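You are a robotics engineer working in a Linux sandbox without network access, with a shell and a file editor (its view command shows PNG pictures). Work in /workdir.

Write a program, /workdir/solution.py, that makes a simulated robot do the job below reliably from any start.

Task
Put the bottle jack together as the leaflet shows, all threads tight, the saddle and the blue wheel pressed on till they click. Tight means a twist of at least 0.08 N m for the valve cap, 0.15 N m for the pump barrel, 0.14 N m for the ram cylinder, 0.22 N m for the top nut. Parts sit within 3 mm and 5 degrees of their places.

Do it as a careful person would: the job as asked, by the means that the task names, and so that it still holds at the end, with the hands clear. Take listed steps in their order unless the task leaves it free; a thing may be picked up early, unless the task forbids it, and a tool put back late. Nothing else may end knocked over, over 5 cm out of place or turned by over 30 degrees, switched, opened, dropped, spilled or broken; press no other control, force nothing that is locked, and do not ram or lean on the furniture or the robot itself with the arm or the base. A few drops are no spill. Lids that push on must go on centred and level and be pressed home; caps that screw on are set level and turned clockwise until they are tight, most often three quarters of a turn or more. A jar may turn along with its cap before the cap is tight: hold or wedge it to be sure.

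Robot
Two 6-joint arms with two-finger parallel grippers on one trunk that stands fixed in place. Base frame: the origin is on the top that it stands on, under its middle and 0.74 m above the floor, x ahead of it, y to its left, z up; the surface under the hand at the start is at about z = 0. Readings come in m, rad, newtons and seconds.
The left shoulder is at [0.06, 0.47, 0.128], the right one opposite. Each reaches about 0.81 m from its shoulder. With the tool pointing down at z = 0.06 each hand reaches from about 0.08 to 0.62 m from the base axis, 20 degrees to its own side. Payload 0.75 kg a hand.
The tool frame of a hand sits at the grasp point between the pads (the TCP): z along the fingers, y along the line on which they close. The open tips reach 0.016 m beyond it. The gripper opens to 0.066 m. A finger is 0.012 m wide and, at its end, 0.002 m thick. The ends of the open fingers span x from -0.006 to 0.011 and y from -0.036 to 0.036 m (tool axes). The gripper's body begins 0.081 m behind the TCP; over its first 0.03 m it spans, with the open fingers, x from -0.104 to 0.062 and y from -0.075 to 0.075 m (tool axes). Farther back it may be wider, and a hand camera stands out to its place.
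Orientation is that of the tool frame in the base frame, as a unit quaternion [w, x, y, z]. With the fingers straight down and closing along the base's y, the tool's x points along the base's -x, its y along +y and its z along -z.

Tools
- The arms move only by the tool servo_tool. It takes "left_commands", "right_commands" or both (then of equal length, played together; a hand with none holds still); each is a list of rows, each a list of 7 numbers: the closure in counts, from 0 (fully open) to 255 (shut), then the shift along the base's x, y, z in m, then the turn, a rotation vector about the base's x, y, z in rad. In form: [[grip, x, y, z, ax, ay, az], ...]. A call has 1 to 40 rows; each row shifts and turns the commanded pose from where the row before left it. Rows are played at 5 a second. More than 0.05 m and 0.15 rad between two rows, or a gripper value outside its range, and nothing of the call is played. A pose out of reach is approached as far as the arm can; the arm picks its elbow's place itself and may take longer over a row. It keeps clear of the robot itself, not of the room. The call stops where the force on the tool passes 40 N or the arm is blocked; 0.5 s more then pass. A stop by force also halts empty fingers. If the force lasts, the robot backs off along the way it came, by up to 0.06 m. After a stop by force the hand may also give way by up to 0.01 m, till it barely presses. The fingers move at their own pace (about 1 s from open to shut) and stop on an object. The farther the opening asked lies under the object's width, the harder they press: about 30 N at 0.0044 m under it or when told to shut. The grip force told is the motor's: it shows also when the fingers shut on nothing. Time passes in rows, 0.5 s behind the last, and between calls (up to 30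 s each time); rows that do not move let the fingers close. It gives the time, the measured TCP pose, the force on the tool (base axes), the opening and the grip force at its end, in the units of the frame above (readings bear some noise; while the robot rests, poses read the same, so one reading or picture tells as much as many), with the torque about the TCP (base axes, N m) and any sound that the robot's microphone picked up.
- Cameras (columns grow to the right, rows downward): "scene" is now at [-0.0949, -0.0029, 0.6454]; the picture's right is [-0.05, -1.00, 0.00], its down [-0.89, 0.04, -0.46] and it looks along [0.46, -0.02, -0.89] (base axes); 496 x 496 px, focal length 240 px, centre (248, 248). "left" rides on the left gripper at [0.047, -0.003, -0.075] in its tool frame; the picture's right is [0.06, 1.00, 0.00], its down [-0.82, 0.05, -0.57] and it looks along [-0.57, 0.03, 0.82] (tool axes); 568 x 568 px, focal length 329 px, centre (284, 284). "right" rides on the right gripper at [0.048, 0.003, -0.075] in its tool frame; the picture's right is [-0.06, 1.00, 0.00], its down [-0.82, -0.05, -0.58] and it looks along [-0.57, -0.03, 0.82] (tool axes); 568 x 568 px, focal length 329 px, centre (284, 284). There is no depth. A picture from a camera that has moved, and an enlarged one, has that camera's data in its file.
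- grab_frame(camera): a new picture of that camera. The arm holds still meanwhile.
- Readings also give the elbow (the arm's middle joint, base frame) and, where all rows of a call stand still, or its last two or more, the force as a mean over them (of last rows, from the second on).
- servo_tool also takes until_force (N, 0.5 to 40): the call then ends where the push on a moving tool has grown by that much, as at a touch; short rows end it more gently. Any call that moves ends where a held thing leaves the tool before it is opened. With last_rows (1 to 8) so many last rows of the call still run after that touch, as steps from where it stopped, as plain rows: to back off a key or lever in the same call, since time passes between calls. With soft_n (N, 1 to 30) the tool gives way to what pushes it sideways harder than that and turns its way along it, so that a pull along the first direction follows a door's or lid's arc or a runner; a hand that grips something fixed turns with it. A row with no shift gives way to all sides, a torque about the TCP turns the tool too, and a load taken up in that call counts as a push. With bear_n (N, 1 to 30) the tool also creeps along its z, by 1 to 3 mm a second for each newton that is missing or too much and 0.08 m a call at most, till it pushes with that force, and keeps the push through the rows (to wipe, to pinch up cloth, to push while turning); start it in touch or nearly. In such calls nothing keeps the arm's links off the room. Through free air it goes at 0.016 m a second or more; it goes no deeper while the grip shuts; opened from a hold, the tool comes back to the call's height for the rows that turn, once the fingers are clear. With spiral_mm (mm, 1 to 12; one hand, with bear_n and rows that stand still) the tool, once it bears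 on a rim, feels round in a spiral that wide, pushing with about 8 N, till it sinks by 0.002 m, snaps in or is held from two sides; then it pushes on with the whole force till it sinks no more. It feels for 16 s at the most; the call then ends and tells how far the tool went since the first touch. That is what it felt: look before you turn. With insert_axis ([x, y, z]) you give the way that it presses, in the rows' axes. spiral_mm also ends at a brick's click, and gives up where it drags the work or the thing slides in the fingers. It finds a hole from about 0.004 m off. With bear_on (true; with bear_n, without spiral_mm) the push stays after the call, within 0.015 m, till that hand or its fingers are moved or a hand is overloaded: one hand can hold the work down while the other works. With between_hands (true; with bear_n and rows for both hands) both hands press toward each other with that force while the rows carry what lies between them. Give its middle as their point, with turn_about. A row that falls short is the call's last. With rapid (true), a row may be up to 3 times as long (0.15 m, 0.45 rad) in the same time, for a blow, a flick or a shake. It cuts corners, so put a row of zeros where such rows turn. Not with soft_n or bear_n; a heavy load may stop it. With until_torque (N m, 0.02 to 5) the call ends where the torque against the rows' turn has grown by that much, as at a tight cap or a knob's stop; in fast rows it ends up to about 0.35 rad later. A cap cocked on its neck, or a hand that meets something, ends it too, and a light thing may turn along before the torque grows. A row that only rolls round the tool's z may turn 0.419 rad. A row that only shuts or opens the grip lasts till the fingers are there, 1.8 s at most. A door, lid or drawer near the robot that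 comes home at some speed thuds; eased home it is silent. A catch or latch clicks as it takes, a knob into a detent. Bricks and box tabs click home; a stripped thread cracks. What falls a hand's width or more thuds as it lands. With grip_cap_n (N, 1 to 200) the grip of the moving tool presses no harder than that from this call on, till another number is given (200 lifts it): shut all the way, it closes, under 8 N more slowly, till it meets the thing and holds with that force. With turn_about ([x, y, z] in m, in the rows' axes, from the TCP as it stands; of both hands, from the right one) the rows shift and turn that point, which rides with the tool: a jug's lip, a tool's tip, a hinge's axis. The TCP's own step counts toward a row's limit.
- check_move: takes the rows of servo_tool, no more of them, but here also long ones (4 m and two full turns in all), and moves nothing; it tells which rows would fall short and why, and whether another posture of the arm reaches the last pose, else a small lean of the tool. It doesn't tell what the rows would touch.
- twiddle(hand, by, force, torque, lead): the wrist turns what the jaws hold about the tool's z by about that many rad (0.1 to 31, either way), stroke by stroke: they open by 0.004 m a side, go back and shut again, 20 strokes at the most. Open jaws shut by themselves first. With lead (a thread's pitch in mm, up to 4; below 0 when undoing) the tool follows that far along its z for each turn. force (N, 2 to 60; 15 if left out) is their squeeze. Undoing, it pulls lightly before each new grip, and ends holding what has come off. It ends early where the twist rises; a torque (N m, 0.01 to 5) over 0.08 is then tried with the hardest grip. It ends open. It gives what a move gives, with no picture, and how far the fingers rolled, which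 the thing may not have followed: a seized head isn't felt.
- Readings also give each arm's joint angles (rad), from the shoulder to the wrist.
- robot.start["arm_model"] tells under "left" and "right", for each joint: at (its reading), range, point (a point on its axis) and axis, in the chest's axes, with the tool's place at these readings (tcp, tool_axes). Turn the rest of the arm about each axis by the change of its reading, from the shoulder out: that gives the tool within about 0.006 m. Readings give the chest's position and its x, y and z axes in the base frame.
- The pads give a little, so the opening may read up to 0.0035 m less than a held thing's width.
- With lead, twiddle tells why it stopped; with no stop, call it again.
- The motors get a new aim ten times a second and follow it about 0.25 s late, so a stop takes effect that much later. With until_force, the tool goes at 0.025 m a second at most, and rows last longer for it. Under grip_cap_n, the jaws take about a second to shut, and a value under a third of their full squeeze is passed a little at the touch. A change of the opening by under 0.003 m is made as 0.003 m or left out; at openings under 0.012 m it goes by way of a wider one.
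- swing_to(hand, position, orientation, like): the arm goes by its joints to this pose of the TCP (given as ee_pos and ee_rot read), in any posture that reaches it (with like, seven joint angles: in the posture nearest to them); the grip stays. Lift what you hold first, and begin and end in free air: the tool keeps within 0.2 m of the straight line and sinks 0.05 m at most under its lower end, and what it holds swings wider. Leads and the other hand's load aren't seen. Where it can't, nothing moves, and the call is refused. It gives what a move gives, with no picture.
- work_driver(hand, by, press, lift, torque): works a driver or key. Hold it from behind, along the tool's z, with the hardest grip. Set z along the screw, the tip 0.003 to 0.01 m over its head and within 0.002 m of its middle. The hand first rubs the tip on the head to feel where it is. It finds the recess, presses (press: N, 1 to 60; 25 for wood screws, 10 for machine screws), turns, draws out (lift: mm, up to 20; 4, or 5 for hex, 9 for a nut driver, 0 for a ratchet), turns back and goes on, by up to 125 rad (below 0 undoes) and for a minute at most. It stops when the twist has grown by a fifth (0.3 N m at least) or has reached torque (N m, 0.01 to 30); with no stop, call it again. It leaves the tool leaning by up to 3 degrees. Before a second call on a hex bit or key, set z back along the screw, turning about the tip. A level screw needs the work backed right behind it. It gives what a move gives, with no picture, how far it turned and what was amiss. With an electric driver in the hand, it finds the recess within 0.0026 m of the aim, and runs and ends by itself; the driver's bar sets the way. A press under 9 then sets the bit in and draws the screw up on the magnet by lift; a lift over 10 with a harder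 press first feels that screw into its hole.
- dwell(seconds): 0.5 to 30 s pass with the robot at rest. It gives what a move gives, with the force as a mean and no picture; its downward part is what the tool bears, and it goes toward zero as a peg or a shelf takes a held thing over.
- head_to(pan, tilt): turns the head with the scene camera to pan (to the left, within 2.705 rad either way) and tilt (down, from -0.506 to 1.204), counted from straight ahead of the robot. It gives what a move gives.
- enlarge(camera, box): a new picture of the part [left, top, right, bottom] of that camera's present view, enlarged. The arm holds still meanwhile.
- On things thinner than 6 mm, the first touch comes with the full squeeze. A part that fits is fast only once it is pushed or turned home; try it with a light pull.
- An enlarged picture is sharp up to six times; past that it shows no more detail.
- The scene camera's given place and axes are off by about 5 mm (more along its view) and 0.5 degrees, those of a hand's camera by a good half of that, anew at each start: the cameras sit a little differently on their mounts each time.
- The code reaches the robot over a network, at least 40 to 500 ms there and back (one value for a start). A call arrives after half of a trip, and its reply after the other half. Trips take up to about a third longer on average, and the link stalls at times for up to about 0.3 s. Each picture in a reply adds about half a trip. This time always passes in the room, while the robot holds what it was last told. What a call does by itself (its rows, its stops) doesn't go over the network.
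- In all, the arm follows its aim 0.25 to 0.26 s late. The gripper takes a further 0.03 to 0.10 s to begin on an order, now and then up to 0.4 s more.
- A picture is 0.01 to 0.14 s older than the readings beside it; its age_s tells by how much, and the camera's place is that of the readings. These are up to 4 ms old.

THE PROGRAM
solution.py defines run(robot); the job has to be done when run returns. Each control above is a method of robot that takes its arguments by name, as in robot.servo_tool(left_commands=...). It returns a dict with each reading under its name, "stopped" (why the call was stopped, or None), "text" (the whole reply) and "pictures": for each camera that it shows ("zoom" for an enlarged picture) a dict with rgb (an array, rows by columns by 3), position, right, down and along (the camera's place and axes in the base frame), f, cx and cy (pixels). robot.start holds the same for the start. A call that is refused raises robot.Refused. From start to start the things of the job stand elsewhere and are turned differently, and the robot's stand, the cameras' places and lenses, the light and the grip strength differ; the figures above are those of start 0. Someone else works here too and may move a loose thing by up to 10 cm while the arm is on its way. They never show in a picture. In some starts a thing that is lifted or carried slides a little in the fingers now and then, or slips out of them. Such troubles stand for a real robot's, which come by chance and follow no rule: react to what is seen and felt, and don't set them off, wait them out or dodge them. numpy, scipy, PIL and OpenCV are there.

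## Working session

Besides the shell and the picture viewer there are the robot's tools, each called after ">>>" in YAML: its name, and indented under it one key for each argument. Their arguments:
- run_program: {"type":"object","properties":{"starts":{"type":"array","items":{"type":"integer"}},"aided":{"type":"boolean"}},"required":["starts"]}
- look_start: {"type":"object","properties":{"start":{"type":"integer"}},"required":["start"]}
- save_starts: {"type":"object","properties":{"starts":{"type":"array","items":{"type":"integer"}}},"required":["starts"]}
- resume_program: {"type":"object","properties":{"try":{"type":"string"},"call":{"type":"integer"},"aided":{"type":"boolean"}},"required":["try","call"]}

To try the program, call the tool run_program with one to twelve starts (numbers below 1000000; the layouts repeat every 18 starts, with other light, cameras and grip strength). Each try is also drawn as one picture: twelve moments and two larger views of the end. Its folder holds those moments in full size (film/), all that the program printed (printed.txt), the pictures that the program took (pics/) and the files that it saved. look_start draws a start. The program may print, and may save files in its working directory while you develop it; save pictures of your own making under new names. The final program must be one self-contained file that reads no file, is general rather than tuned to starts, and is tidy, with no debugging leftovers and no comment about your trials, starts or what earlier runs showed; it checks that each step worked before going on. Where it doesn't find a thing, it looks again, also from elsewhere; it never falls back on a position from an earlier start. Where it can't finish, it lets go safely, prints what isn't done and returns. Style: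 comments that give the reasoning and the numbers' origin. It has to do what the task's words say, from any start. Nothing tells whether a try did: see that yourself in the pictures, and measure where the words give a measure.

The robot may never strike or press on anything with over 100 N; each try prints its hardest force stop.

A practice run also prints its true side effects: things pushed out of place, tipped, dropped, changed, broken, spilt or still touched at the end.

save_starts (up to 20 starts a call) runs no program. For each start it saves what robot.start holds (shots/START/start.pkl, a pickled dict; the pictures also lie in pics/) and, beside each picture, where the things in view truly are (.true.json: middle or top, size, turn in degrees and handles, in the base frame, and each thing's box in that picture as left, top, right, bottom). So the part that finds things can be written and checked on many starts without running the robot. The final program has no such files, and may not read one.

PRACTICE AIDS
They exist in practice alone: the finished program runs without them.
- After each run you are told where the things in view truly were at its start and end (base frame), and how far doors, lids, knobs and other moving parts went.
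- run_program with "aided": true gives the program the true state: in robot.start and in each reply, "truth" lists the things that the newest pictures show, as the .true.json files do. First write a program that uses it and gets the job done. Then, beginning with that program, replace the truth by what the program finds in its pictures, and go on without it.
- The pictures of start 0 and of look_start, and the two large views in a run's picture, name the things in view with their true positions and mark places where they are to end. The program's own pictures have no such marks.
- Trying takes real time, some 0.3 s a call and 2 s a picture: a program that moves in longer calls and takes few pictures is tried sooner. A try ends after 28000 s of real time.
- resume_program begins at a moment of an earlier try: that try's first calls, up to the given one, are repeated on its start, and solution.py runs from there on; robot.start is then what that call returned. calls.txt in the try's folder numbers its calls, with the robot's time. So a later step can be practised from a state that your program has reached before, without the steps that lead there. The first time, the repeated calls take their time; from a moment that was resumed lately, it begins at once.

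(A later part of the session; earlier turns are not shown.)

```bash
cd /workdir/dev; sed -n 110,300p m8_plan.py; cat m6_room.py
```

```text
class Site:
    """A pose at which a part lies, or is to be set, and how well each arm can hold it there."""

    def __init__(self, rooms, kind, T, seat=None, base=None):
        self.rooms, self.kind, self.T, self.seat, self.base = rooms, kind, T, seat, base
        self.width = HOLDS[kind][0] * MM
        self.known = {}

    def stations(self, tool):
        """The poses that the tool passes, from the hold on outward."""
        if self.seat is not None:
            out = self.base.T[:3, :3] @ self.seat.way
            last = 0 if self.kind in SCREWED or self.kind in CLICKED else self.seat.short
            way = [shifted(tool, out * d) for d in (last, self.seat.depth, self.seat.clear + 0.02)]
            return way + [drawn_back(way[0], 0.045)]
        return [tool, drawn_back(tool, 0.03), drawn_back(tool, 0.07), shifted(tool, Z * 0.04)]

    def strain(self, arm, tool):
        """How awkward that pose of the tool is for the arm, and its joint angles on the way out."""
        tilt = np.arccos(np.clip(-tool[2, 2], -1, 1))
        askew = abs(tool[2, 1]) > 0.1 and self.kind != "seal"
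        if askew or tilt > 70 * DEG or (self.seat and self.kind in SCREWED and tilt > 5 * DEG):
            return np.inf, None
        way = np.array([arm.joints(T) for T in self.stations(tool)])
        if self.seat and self.kind in SCREWED:
            way = np.vstack([way, way[0] + np.outer([-0.5, 0.5], np.eye(6)[5]) * stroke(self.kind)])
        spare = min(map(leeway, way))
        # A load makes the arm hang, so that its aim is straighter than the elbow is.
        weight, bend = HEAVY.get(self.kind, (0, 0))[0], way[:, 2].min() - CRANK
        # The weights that the elbow, the wrist and the tool bring to bear on the shoulder, which stalls at some 12 N m.
        elbow, wrist, _ = links(arm.shoulder, way[0])
        burden = (np.array([elbow, wrist, tool[:3, 3]]) - arm.shoulder[:3, 3]) @ turn(Z * way[0][0]) @ X @ [9.3, 8.8, 3.9 + weight]
        if spare < 0 or bend < 0.4 + 0.05 * weight or burden > 11.6 or np.abs(way - way[0]).max() > 1.5:
            return np.inf, None
        stretch = (1 + 3 * weight) * max(0, 0.95 - bend) ** 2 + 2 * max(0, burden - 10.5) ** 2
        # A pose at which something went wrong before is shunned, so that the next try is a different one.
        stretch += 0.4 * arm.mishaps_at(tool, 0.06)
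        # A leaning hand sees the ram end on, and would not notice if it hung askew.
        leaning = 3 if self.seat and self.kind == "ram" else 0.6 if self.kind == "seal" else 1
        return leaning * tilt ** 2 + stretch + 0.03 * abs(way[0][5]) + 3 * max(0, 0.15 - spare), way

    def squeeze(self, arm, way):
        """How little room the hand has on that way. The fingertips may come closer to things than the rest."""
        room, least = self.rooms[arm], 0.012
        width = opening(self.width) if self.seat else min(OPEN, self.width + 0.008)
        for q in way:
            least = room.clearance(q, width, enough=least, tips=False)
            if least < 1.5 * MM:
                return np.inf
        tips = min(room.clearance(way[0], w, enough=0.008) for w in (width, self.width))
        if tips < (-1.5 * MM if self.seat else 0):
            return np.inf
        return 0.5 * (1 - least / 0.012) ** 2 + 0.25 * (1 - tips / 0.008) ** 2

    def admits(self, arm, tool):
        """Whether the arm reaches that pose of the tool, and has room there."""
        way = [arm.joints(T) for T in self.stations(tool)]
        return min(map(leeway, way)) > 0 and self.squeeze(arm, way) < np.inf

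    def blindness(self, arm, tool):
        """How badly the hand's camera sees the base when the part is about to go in."""
        if self.seat is None:
            return 0
        camera = self.stations(tool)[1] @ arm.mount
        far = cast([(self.base.solids, inv(camera) @ self.base.T)], SIGHTS)[0]
        near = np.mean(far < 0.07)
        return 2 * near + max(0, 0.5 - 1.5 * (np.mean(far < np.inf) - near))

    def best(self, arm, hold):
        """The least cost of a hold over the rolls about the part's axis, and the tool's pose for it."""
        if (arm, hold) not in self.known:
            best = np.inf, None
            weight, height = HEAVY.get(self.kind, (0, 0))
            # The pads bear a twist of some 0.06 N m.
            if weight * abs(hold.station - height) * MM * np.hypot(*self.T[:2, 2]) < 0.06:
                tools = [self.T @ hold_on(hold, roll) for roll in rolls(self.kind, self.seat)]
                for (cost, way), tool in sorted(((self.strain(arm, T), T) for T in tools), key=lambda offer: offer[0][0]):
                    if cost >= best[0] - 0.01:
                        break
                    cost += self.blindness(arm, tool)
                    if cost < best[0]:
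                        best = min(best, (cost + self.squeeze(arm, way), tool), key=lambda offer: offer[0])
            self.known[arm, hold] = best
        return self.known[arm, hold]

    def workable(self, bound=np.inf):
        return any(self.best(arm, hold)[0] + extra < bound for hold, extra in ways_to_hold(self.kind, self.T) for arm in self.rooms)


def direct(arm, start, goal):
    """Whether the joints let the hand go straight from over one pose to over another. If not, a leaning
    hand may have to tilt on its way, and a heavy load swivels then."""
    way = np.array([arm.joints(shifted(between(start, goal, share), Z * 0.04)) for share in np.linspace(0, 1, 12)])
    return min(map(leeway, way)) > 0 and np.abs(np.diff(way, axis=0)).max() < 1


class Move:
    """The easiest way to take a part from one site to another, if there is one under the bound."""

    def __init__(self, start, goal, bound=np.inf):
        self.start, self.goal, self.cost = start, goal, np.inf
        for (hold, cost), arm in itertools.product(ways_to_hold(start.kind, start.T), start.rooms):
            for site in sorted((start, goal), key=lambda site: not site.known):
                if cost < min(bound, self.cost):
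                    cost += site.best(arm, hold)[0]
            if cost < min(bound, self.cost):
                take, leave = start.best(arm, hold)[1], goal.best(arm, hold)[1]
                if start.kind in HEAVY and hold.lean and not direct(arm, take, leave):
                    cost += 1.2
                if cost < min(bound, self.cost):
                    self.cost, self.arm, self.hold, self.take, self.leave = cost, arm, hold, take, leave


def cheapest(moves):
    return min(moves, key=lambda move: move.cost)


def rooms_of(bench, bodies):
    return {arm: Room(arm, bodies) for arm in bench.arms.values()}


def sites_of(rooms, thing):
    """A loose thing's site; two, if it lies and either end may go first."""
    flips = [overturned(EITHER_WAY[thing.kind])] if thing.either_way and abs(thing.T[2, 2]) < 0.5 else []
    return [Site(rooms, thing.kind, thing.T @ flip) for flip in [np.eye(4), *flips]]


def seat_site(rooms, seat, base):
    return Site(rooms, seat.kind, base.T @ seat.entry, seat, base)


def stages(rooms, kind, near, lift=0.0):
    """Sites on the table at which a part can be set down: at eight spots with room around them, near to given points."""
    room = next(iter(rooms.values()))
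    grid = [np.array([x, y, 0]) for x in np.arange(0.1, 0.55, 0.025) for y in np.arange(-0.4, 0.41, 0.025)]
    gaps = [room.gap(p + np.outer([0.02, 0.08], Z), enough=0.1, table=False) for p in grid]
    merits = [gap - 0.1 * min(np.linalg.norm(p - n) for n in near) - 0.1 * abs(p[1]) for p, gap in zip(grid, gaps)]
    spots = []
    for k in np.argsort(merits)[::-1]:
        if gaps[k] > 0.035 and len(spots) < 8 and all(np.linalg.norm(grid[k] - p) > 0.07 for p in spots):
            spots.append(grid[k])
    rests = [rest for rest, _ in RESTS[kind] if rest[2, 2] > -0.5 and carry(rest, skin_of(kind))[:, 2].min() < 5 * MM]
    poses = [pose(spot + Z * lift, Z * yaw) @ rest for spot in spots for rest in rests
             for yaw in (np.arange(0, FULL, 45 * DEG) if abs(rest[2, 2]) < 0.5 else [0])]
    return [Site(rooms, kind, T) for T in poses if room.gap(carry(T, skin_of(kind)), table=False) > 0.02]


def rack_sites(bench, rooms):
    """The free places for a seal on the rack."""
    poses = [rack.T @ pose(np.array(at) * MM) @ RESTS[kind][0][0] for rack in bench.fixtures[1:] for kind, at in RACK if kind == "seal"]
    return [Site(rooms, "seal", T) for T in poses if all(np.linalg.norm(thing.centre - T[:3, 3]) > 0.04 for thing in bench.loose)]


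def first_move(bench, thing, seat):
    """The first move of the easiest route to the seat, if there is one. A part that lies the wrong way, or out of
    reach of the arm that can fit it, is set down on the table on the way, once or twice;
    a seal also on its rack, as a canted hand can't take it from the table."""
    rooms = rooms_of(bench, bench.bodies(without=[thing]))
    starts, goal = sites_of(rooms, thing), seat_site(rooms, seat, bench.base)
    best = cheapest(Move(start, goal) for start in starts)
    least, stop = best.cost, 1.5   # a stop on the way costs as much as a tool that leans by 70 degrees
    if least < stop + 0.5:
        return best
    reached, leading = [], []
    stops = rack_sites(bench, rooms) * (thing.kind == "seal") + stages(rooms, thing.kind, [thing.centre, bench.base.centre])
    for stage in sorted(stops, key=lambda stage: -stage.T[2, 2]):
        if least < 3.5 * stop and stage.T[2, 2] < 0.5 < goal.T[2, 2]:
            break
        first = cheapest(Move(start, stage, least - stop) for start in starts)
        last = Move(stage, goal, least - stop)
        reached, leading = reached + [first], leading + [last]
        detour = sum(np.linalg.norm((stage.T - end.T)[:2, 3]) for end in (starts[0], goal)) - np.linalg.norm((goal.T - thing.T)[:2, 3])
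        if first.cost + stop + last.cost + detour < least:
            best, least = first, first.cost + stop + last.cost + detour
    for first, last in sorted(itertools.product(reached, leading), key=lambda pair: pair[0].cost + pair[1].cost):
        ends = first.cost + last.cost + 2 * stop
        if least > max(3.5 * stop, ends) and Move(first.goal, last.start, least - ends).cost < least - ends:
            return first
    return best if least < np.inf else None


def blocker(bench, thing, seat):
    """The loose part, if any, that keeps the hands from a thing or from its seat."""
    for where in [thing.centre] + ([carry(bench.base.T, seat.T[:3, 3])] if seat else []):
        near = sorted((t for t in bench.loose if t is not thing), key=lambda t: np.linalg.norm((t.centre - where)[:2]))
        for count in range(min(len(near), 6) + 1):
            rooms = rooms_of(bench, bench.bodies(without=[thing, *near[:count]]))
            sites = sites_of(rooms, thing) if np.array_equal(where, thing.centre) else [seat_site(rooms, seat, bench.base)]
            if any(site.workable() for site in sites):
                if count:
                    return near[count - 1]


# ---------------------------------------------------------------- keeping clear

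def link_solid(a, b, radius):
    length = np.linalg.norm(b - a)
    return rod(FINGER, radius, -30, length / MM + 30, at=a / MM, rot=swing(Z, (b - a) / length))


def arm_bodies(arm):
    elbow, wrist, T = links(arm.shoulder, arm.q)
    return [(PALM + finger_solids(round(arm.width / MM)), T),
            ([link_solid(arm.shoulder[:3, 3], elbow, 60), link_solid(elbow, wrist, 40)], np.eye(4))]


# The mast with its foot, and the arms' pedestals.
STAND = [rod(FINGER, 50, 0, 55), box(FINGER, -200, 32, -32, 32, 0, 700),
         *(rod(FINGER, radius, 0, top, at=(60, y, 0)) for y in (470, -470) for radius, top in ((103, 20), (76, 100), (66, 170)))]


# The robot keeps its hands this far from its shoulders' axes, and refuses to go on otherwise. By its own readings, it also
# keeps these points of a hand (mm, tool's axes) so far from the middle of the arm's foot, as check_move tells.
GUARDS = [rod(FINGER, 88, 40, 190, at=(60, y, 0)) for y in (470, -470)]
GUARDED = np.array([(0, y, z, far) for y in (36, -36) for z, far in ((-5, 123), (-59, 148))]) * MM


@functools.lru_cache(64)
def hand_skin(width):
    """Points on the hand in the tool's axes, each with the room that it wants beyond that of the tips."""
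    undersides = [[(x, y, high[2]) for x in np.arange(low[0], high[0], 0.012)[1:] for y in np.arange(low[1], high[1], 0.012)[1:]]
                  for low, high in ((s.corners.min(axis=0), s.corners.max(axis=0)) for s in PALM[:4])]
    points = np.vstack([s.skin((3.5 if k % 4 == 0 else 8) * MM) for k, s in enumerate(finger_solids(width))]
                       + [s.skin(12 * MM) for s in PALM] + undersides)
    return points, np.interp(points[:, 2], [-0.08, 0.0], [4 * MM, 0])


class Room:
    """What an arm must keep clear of: the table, the robot's stand and a list of bodies."""

    def __init__(self, arm, bodies):
        self.shoulder, self.offsets, self.told_shoulder = arm.shoulder, arm.offsets, SHOULDER[arm.side]
        self.solids = [(solid, inv(T)) for solids, T in [(STAND + GUARDS, np.eye(4)), *bodies] for solid in solids]
        self.centres = np.array([carry(inv(back), solid.centre) for solid, back in self.solids])
        self.radii = np.array([solid.radius for solid, _ in self.solids])

    def gap(self, points, wants=0.0, enough=0.04, table=True):
        """The least distance of points from anything, less what each wants; at most enough."""
        wants = np.broadcast_to(wants, len(points))
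        least = min(enough, np.min(points[:, 2] - wants)) if table else enough
        low, high = (points - wants[:, None]).min(axis=0), (points + wants[:, None]).max(axis=0)
        away = np.linalg.norm(self.centres - np.clip(self.centres, low, high), axis=1) - self.radii
        for k in np.argsort(away):
            if away[k] > max(least, 0):
                break
            solid, back = self.solids[k]
            least = min(least, np.min(solid.gaps(carry(back, points)) - wants))
        return least

    def clearance(self, q, width, load=None, enough=0.04, tips=True, table=True):
        """How much room the arm has at these joint angles. load holds points that ride with the tool."""
        elbow, wrist, T = links(self.shoulder, q)
        points, wants = hand_skin(round(width / MM))
        if not tips:
            points, wants = points[points[:, 2] < 0], wants[points[:, 2] < 0]
        points = carry(T, points)
        least = self.gap(points, wants, enough, table)
        least = self.gap(np.linspace(elbow, wrist, 8), 0.045, least)
        if load is not None:
            least = self.gap(carry(T, load), 0, least)
        # With the wrist bent far, the bracket on the hand can meet the arm's own forearm.
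        # That needs no margin, nor does the robot's guard round the arm's foot, so these gaps count tenfold.
        back = unit(elbow - wrist)
        nearest = wrist + np.maximum((points - wrist) @ back, 0.105)[:, None] * back
        least = min(least, 10 * (np.linalg.norm(points - nearest, axis=1).min() - 0.045))
        foot = self.told_shoulder[:3, 3] * [1, 1, 0] + Z * 0.026
        if np.linalg.norm(T[:3, 3] - foot) < 0.24:
            guarded = carry(tool_at(self.told_shoulder, q - self.offsets), GUARDED[:, :3])
            least = min(least, 10 * np.min(np.linalg.norm(guarded - foot, axis=1) - GUARDED[:, 3]))
        return least

    def way(self, start, goal, width, load=None, margin=0.025, steady=False):
        """Joint angles that lead from start to goal through free air, or None. Two trees of free
        steps grow toward each other from the ends. Near an end that has less room than the margin,
        so much less is asked. A steady way tilts the hand no more than its ends ask for."""
        ends = [(q, min(self.clearance(q, width, load), margin) - 1.5 * MM) for q in (start, goal)]
        # How far the hand gets by a radian of each joint, roughly.
        lever = np.array([0.5, 0.5, 0.4, 0.2, 0.25, 0.1])
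        spare = min(0, leeway(start), leeway(goal)) - 0.01

        def leg(a, b):
            shares = np.linspace(0, 1, int(np.linalg.norm((b - a) * lever) / 0.012) + 2)
            if not steady:
                return a + np.outer(shares, b - a)
            A, B = tool_at(self.shoulder, a), tool_at(self.shoulder, b)
            return np.array([joints_for(self.shoulder, between(A, B, share)) for share in shares])

        def free(a, b):
            steps = leg(a, b)
            if min(map(leeway, steps)) < spare or np.abs(np.diff(steps, axis=0)).max() > 0.5:
                return False
            for k in sorted(range(1, len(steps)), key=lambda k: -(k & -k)):
                need = min(margin, *(room + 0.15 * np.linalg.norm((steps[k] - end) * lever) for end, room in ends))
                if self.clearance(steps[k], width, load, need) < need:
                    return False
            return True

        def shortened(way):
            for _ in range(2):
                legs = [leg(a, b) for a, b in zip(way, way[1:])]
                way = [q for steps in legs for q in (steps[0], steps[len(steps) // 2])] + [way[-1]]
                short, k = [way[0]], 0
                while k < len(way) - 1:
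                    k = next((j for j in range(len(way) - 1, k + 1, -1) if free(way[k], way[j])), k + 1)
                    short.append(way[k])
                way = short
            return np.vstack([leg(a, b)[1:] for a, b in zip(way, way[1:])])

        if free(start, goal):
            return leg(start, goal)[1:]
        chance = np.random.default_rng(0)
        trees = [[(start, None)], [(goal, None)]]
        for n in range(600):
            mine, other = trees[n % 2], trees[1 - n % 2]
            centre = between(tool_at(self.shoulder, mine[0][0]), tool_at(self.shoulder, other[0][0]), chance.random() ** 2)
            spread = 0.03 + n * 0.0004
            T = shifted(centre, chance.normal(size=3) * spread + Z * 2 * spread)
            if steady:
                q = joints_for(self.shoulder, pose(T[:3, 3], turn(Z * chance.normal() * 12 * spread) @ T[:3, :3]))
            else:
                q = np.clip(joints_for(self.shoulder, T) + chance.normal(size=6) * spread * [0, 1, 1, 2, 4, 4], LOWEST, HIGHEST)
            nodes = [min(tree, key=lambda node: np.linalg.norm((node[0] - q) * lever)) for tree in (mine, other)]
            if leeway(q) >= 0 and free(nodes[0][0], q):
                mine.append((q, nodes[0]))
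                if free(nodes[1][0], q):
                    way = [q]
                    for node in nodes:
                        way.reverse()
                        while node:
                            way.append(node[0])
                            node = node[1]
                    return shortened(way if n % 2 == 0 else way[::-1])
        return None
```

```bash
cd /workdir/dev; ls; wc -l m[0-9]*.py; ls /workdir/runs | tail -15; cat mk.sh show.sh
```

```text
ax.py
ba.py
basefit.pkl
basefit.py
basefit2.py
basefit3.pkl
basefit3.py
build.sh
cal.pkl
cl.py
cq.py
devhead.py
dims.txt
ed.py
fing.py
fing2.py
jt.py
kin.py
kin2.py
landed.py
layouts.pkl
lib.py
m1_geometry.py
m2_parts.py
m3_vision.py
m4_find.py
m5_arm.py
m6_room.py
m7_bench.py
m8_plan.py
m9_job.py
mk.sh
show.sh
snaps.py
strokes.py
t_cal.py
t_cal2.py
t_cal3.py
t_cal4.py
t_dims.py
t_fake.py
t_find.py
t_fric.py
t_guard.py
t_heavy.py
t_hue.py
t_hyst.py
t_load.py
t_pin.py
t_plan.py
t_rests.py
t_room.py
t_seal.py
t_site.py
t_slide.py
t_step.py
t_suit.py
t_sv.py
t_sv2.py
t_sv3.py
t_sv4.py
t_sv5.py
t_why.py
tr.py
v.py
x_c.py
x_close.py
x_common.py
x_drag.py
x_guard.py
x_hook.py
x_probe.py
x_raw.py
x_ring.py
x_ring2.py
x_step.py
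x_steps.py
x_sv.py
x_test.py
x_wash.py
zs.py
   259 m1_geometry.py
   144 m2_parts.py
   135 m3_vision.py
   229 m4_find.py
   228 m5_arm.py
   142 m6_room.py
   385 m7_bench.py
   407 m8_plan.py
   924 m9_job.py
  2853 total
053_start128
053_start85
053_start88
054_start131
054_start132
054_start133
054_start136
054_start137
054_start138
054_start139
054_start141
054_start142
054_start143
054_start144
054_start145
#!/bin/bash
# usage: mk.sh fresh|statefile [python run on job before work]  -> dev solution
cd /workdir/dev
if [ "$1" = fresh ]; then init="pass"; else init="job = restore(Job, job.robot, '/workdir/runs/$1')"; fi
cat > x_steps.py <<F


def begin(job):
    $init
    ${2:-pass}
    return job
F
./build.sh x_steps.py
#!/bin/bash
# usage: show.sh run [grep -v pattern]
sed -e 's/np.float64//g; s/array//g; s/  */ /g; s/\[ /[/g; s/ \]/]/g; s/fingers rolled/rolled/' /workdir/runs/$1*/log.txt | cut -c1-${W:-200} | grep -v -E "${2:-base 0|at hold|before|let go}"
```

```bash
cd /workdir/dev; cat m4*.py
```

```text
# ---------------------------------------------------------------- finding things by colour

GREY, MIRROR, HIDDEN = STEEL, 9, 10   # what a pixel is to look like, beside the stuffs above
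MAIN_HUE = {"base": RED, "tank": RED, "handle": RED, "valve": BRASS, "pin": BRASS, "washer": COPPER,
            "wheel": BLUE}


def hues(pic):
    """Each pixel's class by its hue against the table's. Shadows shift the two logarithms by under
    0.1; grey things lie 0.3 toward blue, brass 0.5 from it, and red paint 0.8 toward red. Shadows
    leave the table half of its brightness, so what has but a fifth is a black part."""
    if pic.hues is None:
        rgb = cv2.GaussianBlur(pic.rgb, (0, 0), 0.8) + 6
        red, blue = np.log(rgb[..., 0] / rgb[..., 1]), np.log(rgb[..., 2] / rgb[..., 1])
        r, b, lit = red[::3, ::3], blue[::3, ::3], rgb[::3, ::3, 1] > 35
        tan = lit & (r > -0.05) & (r < 0.45) & (b < -0.12) & (b > -0.85) & (r - b > 0.22)
        if tan.sum() > 200:
            red, blue = red - np.median(r[tan]), blue - np.median(b[tan])
            pic.level = np.median(pic.rgb[::3, ::3, 1][tan])
        label = np.full(red.shape, TABLE, np.uint8)
        label[(blue - 0.5 * red > 0.17) | (pic.rgb[..., 1] < 0.2 * pic.level)] = GREY
        label[blue < -0.3] = BRASS
        label[(red > 0.25) & (blue < 0.05 - 0.15 * red) & (red > -0.8 * blue)] = COPPER
        label[(red > 0.4) & (blue >= 0.05 - 0.15 * red)] = RED
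        label[(red > 0.05) & (blue > 0.27)] = RED   # paint with a sheen on it
        label[blue - red > 1.0] = BLUE
        pic.hues = label
    return pic.hues


def looks(pic, stuff, rays, normal):
    """The class that a surface shows. Bright steel shows the grey room only where it mirrors
    something above the horizon; elsewhere it takes on the colour of what lies around it."""
    rising = (rays - 2 * np.sum(rays * normal, axis=1)[:, None] * normal) @ pic.T[2, :3] > 0.1
    look = np.where(np.isin(stuff, (BLACK, PAPER, FINGER)), GREY, stuff)
    return np.where((stuff == STEEL) & ~rising, MIRROR, look)


class Stencil:
    """The classes that a body should show, on every step-th pixel of a box around it."""

    def __init__(self, pic, solids, T, others=()):
        seen = carry(T, np.vstack([s.points[::3] for s in solids]))
        at = pic.pixels(seen)
        self.step = max(1, int(np.sqrt(np.prod(np.ptp(at, axis=0))) / 28))
        rim = max(2, int(3 * MM * pic.f / seen[:, 2].mean() / self.step))
        self.corner = np.maximum(at.min(axis=0) // self.step - rim - 1, -40).astype(int)
        end = np.minimum(at.max(axis=0) // self.step + rim + 2, pic.size // self.step + 40).astype(int)
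        end = np.maximum(end, self.corner + 1)
        grid = np.stack(np.meshgrid(*map(np.arange, self.corner, end)), axis=-1) * self.step
        rays = pic.rays(grid.reshape(-1, 2))
        _, owner, stuff, normal = cast([(solids, T), *others], rays)
        self.look = np.where(owner > 0, HIDDEN, looks(pic, stuff, rays, normal)).reshape(grid.shape[:2])
        self.body = (owner == 0).reshape(grid.shape[:2])
        grown = cv2.dilate(self.body.astype(np.uint8), np.ones((2 * rim + 1,) * 2, np.uint8)) > 0
        self.rim = grown & (owner < 0).reshape(grid.shape[:2])

    def brightness(self, pic):
        """How bright the body's grey faces are against the table."""
        rows, columns = np.nonzero(self.body & (self.look == GREY))
        pixels = (np.c_[columns, rows] + self.corner) * self.step
        return np.median(pic.colours(pixels[None])[..., 1]) / pic.level if len(rows) else 0

    def scores(self, label, reach):
        """For each shift within reach steps: the share of the body that shows its colour, less the
        share of its surroundings that shows one of its colours too."""
        small = label[::self.step, ::self.step]
        pad = reach + 42
        small = cv2.copyMakeBorder(small, pad, pad, pad, pad, cv2.BORDER_CONSTANT, value=HIDDEN)
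        (x, y), (h, w) = self.corner + pad - reach, self.look.shape
        window = small[y:y + h + 2 * reach, x:x + w + 2 * reach]
        sure = self.body & (self.look != MIRROR) & (self.look != TABLE)
        total = np.zeros((2 * reach + 1,) * 2, np.float32)
        if sure.sum() < 8 or window.shape != (h + 2 * reach, w + 2 * reach):
            return total

        def part(shows, mask):
            return cv2.matchTemplate(shows.astype(np.float32), mask.astype(np.float32), cv2.TM_CCORR)

        # What lies outside the picture counts neither way, as long as half of the body is inside.
        cut = np.any(window == HIDDEN)
        body, rim = (np.maximum(part(window != HIDDEN, mask), mask.sum() / 2 + 1) if cut else mask.sum() + 1
                     for mask in (sure, self.rim))
        for hue in np.unique(self.look[sure]):
            share = np.mean(self.look[sure] == hue)
            shows = (window == hue) | ((window == COPPER) & (hue == RED))   # red that mirrors the table
            total += part(shows, sure & (self.look == hue)) / body - min(1, 3 * share) * part(shows, self.rim) / rim
        return total


def on_plane(pic, pixel, height):
    """The place at that height which a pixel shows."""
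    ray = pic.rays(pixel) @ pic.T[:3, :3].T
    return pic.T[:3, 3] + ray * (height - pic.T[2, 3]) / np.minimum(ray[..., 2:], -0.05)


def middle(solids):
    points = np.vstack([s.points for s in solids])
    return (points.min(axis=0) + points.max(axis=0)) / 2


def best_shift(pic, solids, T, reach, others=()):
    """The pixel, within reach of where the middle of a body is expected, at which its colours are
    best shown, and the score there. T is in the camera's axes."""
    stencil = Stencil(pic, solids, T, others)
    steps = int(reach / stencil.step) + 1
    scores = stencil.scores(hues(pic), steps)
    row, column = np.unravel_index(scores.argmax(), scores.shape)
    return scores[row, column], pic.pixels(carry(T, middle(solids))) + (np.array([column, row]) - steps) * stencil.step


def match(pic, solids, T, reach, others=()):
    """Slide a body over the table, by up to reach pixels, to where its colours are. Gives the
    score and the pose; T is in the base frame."""
    score, pixel = best_shift(pic, solids, inv(pic.T) @ T, reach, others)
    centre = carry(T, middle(solids))
    return score, shifted(T, on_plane(pic, pixel, centre[2]) - centre)


def spun(solids, T, angle):
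    """The pose of a body that is turned on the spot."""
    centre = carry(T, middle(solids))
    return pose(centre, Z * angle) @ pose(-centre) @ T


def settle(pic, solids, T, reach, others=()):
    """Fit a body that rests on the table to the picture, within reach pixels: first by its colours, as gleams
    and shadows have edges too. Gives a score of up to 1, and the pose, in which it rests as it did."""
    # A tall body's top shifts by more pixels than its middle does, so the first match may overshoot.
    for reach in (reach, 0.4 * reach, 0.15 * reach)[:3 if reach > 8 else 1]:
        score, T = match(pic, solids, T, reach, others)
    half = np.abs(carry(pose(rot=T[:3, :3]), np.vstack([s.points for s in solids]) - middle(solids))[:, :2]).max()
    for step in (0.003 / half, -0.003 / half, 0.0015 / half, -0.0015 / half) if abs(T[2, 2]) < 0.5 or half > 0.04 else ():
        for _ in range(5):
            trial = match(pic, solids, spun(solids, T, step), 4, others)
            if trial[0] <= score:
                break
            score, T = trial
    centre = carry(T, middle(solids))
    frame, found = pose(centre), inv(pic.T) @ T
    for reach in (max(6, 2.5 * MM * pic.f / np.linalg.norm(centre - pic.T[:3, 3])), 4):
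        found, share, _ = fit(pic, solids, found, [3 * MM, 3 * MM, 0.3 * MM, 0.002, 0.002, 0.1], others, reach,
                              inv(pic.T) @ T, inv(T) @ frame)
    colour = Stencil(pic, solids, found, others).scores(hues(pic), 0)[0, 0]
    moved = pic.T @ found @ inv(T) @ frame
    level = pose([*moved[:2, 3], centre[2]], Z * yaw_of(moved)) @ inv(frame) @ T
    return (colour + min(share / 0.75, 1)) / 2, level


def patches(pic, hue, free):
    """The patches of one class where free allows, as (middle pixel, half size in pixels, area in m^2)."""
    mask = cv2.morphologyEx(((hues(pic) == hue) & free).astype(np.uint8), cv2.MORPH_OPEN, np.ones((2, 2)))
    mask = cv2.morphologyEx(mask, cv2.MORPH_CLOSE, np.ones((5, 5)))
    _, _, stats, centres = cv2.connectedComponentsWithStats(mask)
    found = []
    for (x, y, w, h, area), centre in zip(stats[1:], centres[1:]):
        scale = np.linalg.norm(on_plane(pic, centre, 0.015) - pic.T[:3, 3]) / pic.f
        if area * scale ** 2 > 50 * MM ** 2:
            found.append((centre, max(w, h) / 2, area * scale ** 2))
    return found


def sightings(pic, solids, hue, rests, free, others=()):
    """Where in the picture a body could be that shows mostly that hue, as a list of (score, pose)."""
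    marked = [s for s in solids if s.stuff == hue] or solids
    found = []
    for pixel, half, area in patches(pic, hue, free):
        for rest, period in rests:
            centre = carry(rest, middle(marked))
            if hue == GREY and rest[2, 2] > 0.9:
                centre[2] = carry(rest, 2 * middle(solids) * Z)[2]
            length = np.ptp(carry(rest, np.vstack([s.points for s in solids]))[:, :2], axis=0).max()
            trials = []
            for yaw in np.arange(0, period, max(6 * DEG, min(20 * DEG, 0.018 / length))) if period else [0]:
                T = pose(on_plane(pic, pixel, centre[2]), Z * yaw) @ pose(-centre) @ rest
                if not trials:
                    shown = Stencil(pic, solids, inv(pic.T) @ T)
                    scale = np.linalg.norm(carry(T, middle(marked)) - pic.T[:3, 3]) / pic.f * shown.step
                    if area < 0.3 * np.sum(shown.look == hue) * scale ** 2:
                        break
                trials.append(match(pic, solids, T, half + 4))
            trials.sort(key=lambda trial: -trial[0])
            kept = []
            for score, T in trials:
                if score > max(0.35, trials[0][0] - 0.15) and all(np.linalg.norm(turn_of(inv(T) @ K)) > 0.5 for K in kept):
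                    kept.append(T)
            for T in kept[:3]:
                score, T = settle(pic, solids, T, 4, others)
                # Black parts have a third of the table's brightness at most, steel ones over a half.
                if hue == GREY and (Stencil(pic, solids, inv(pic.T) @ T).brightness(pic) < 0.44) != (solids[0].stuff == BLACK):
                    score -= 0.25
                found.append((score, T))
    return sorted(found, key=lambda sighting: -sighting[0])


def find_leaflet(pic):
    """The leaflet's foot is a straight notch in the table as seen from above: paper behind it,
    table before it and beside its ends."""
    cell = 4 * MM
    xs, ys = np.arange(0.25, 0.8, cell), np.arange(-0.6, 0.6, cell)
    grid = np.stack([*np.meshgrid(xs, ys, indexing="ij"), np.zeros((len(xs), len(ys)))], axis=-1)
    notch = np.zeros((20, 131), np.float32)
    notch[:5, 13:-13], notch[5:10, 13:-13] = 1 / 525, -1 / 525
    notch[10:, :13] = notch[10:, -13:] = 1 / 260
    notch[10:, 13:26] = notch[10:, -26:-13] = -1 / 260
    best = (-np.inf, None)
    for yaw in np.arange(-15, 15.1, 1) * DEG:
        at = pic.pixels(carry(inv(pic.T) @ pose(rot=Z * yaw), grid)).astype(np.float32)
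        table = cv2.remap((hues(pic) == TABLE).astype(np.float32), at[..., 0], at[..., 1], cv2.INTER_LINEAR)
        scores = cv2.matchTemplate(table, notch, cv2.TM_CCORR) / 2
        i, j = np.unravel_index(scores.argmax(), scores.shape)
        if scores[i, j] > best[0]:
            best = scores[i, j], pose(rot=Z * yaw) @ pose((xs[i + 5] - cell / 2, ys[j + 65], 0))
    return best[1]


def open_table(pic, bodies=()):
    """The pixels that show the table and are not covered by one of the bodies."""
    step = 4
    grid = np.stack(np.meshgrid(*(np.arange(0, n + step, step) for n in pic.size)), axis=-1)
    x, y, _ = np.moveaxis(on_plane(pic, grid, 0), -1, 0)
    free = (x > -0.02) & (x < 0.8) & (np.abs(y) < 0.64)
    owner = cast([(solids, inv(pic.T) @ T) for solids, T in bodies], pic.rays(grid[free]))[1]
    free[free] = owner < 0
    free = cv2.erode(free.astype(np.uint8), np.ones((3, 3)), borderValue=1)
    free = np.kron(free, np.ones((step, step), np.uint8))[2:pic.size[1] + 2, 2:pic.size[0] + 2] > 0
    return free & (cv2.erode(pic.rgb.max(axis=2), np.ones((7, 7))) > 0)   # a mosaic has empty corners
```

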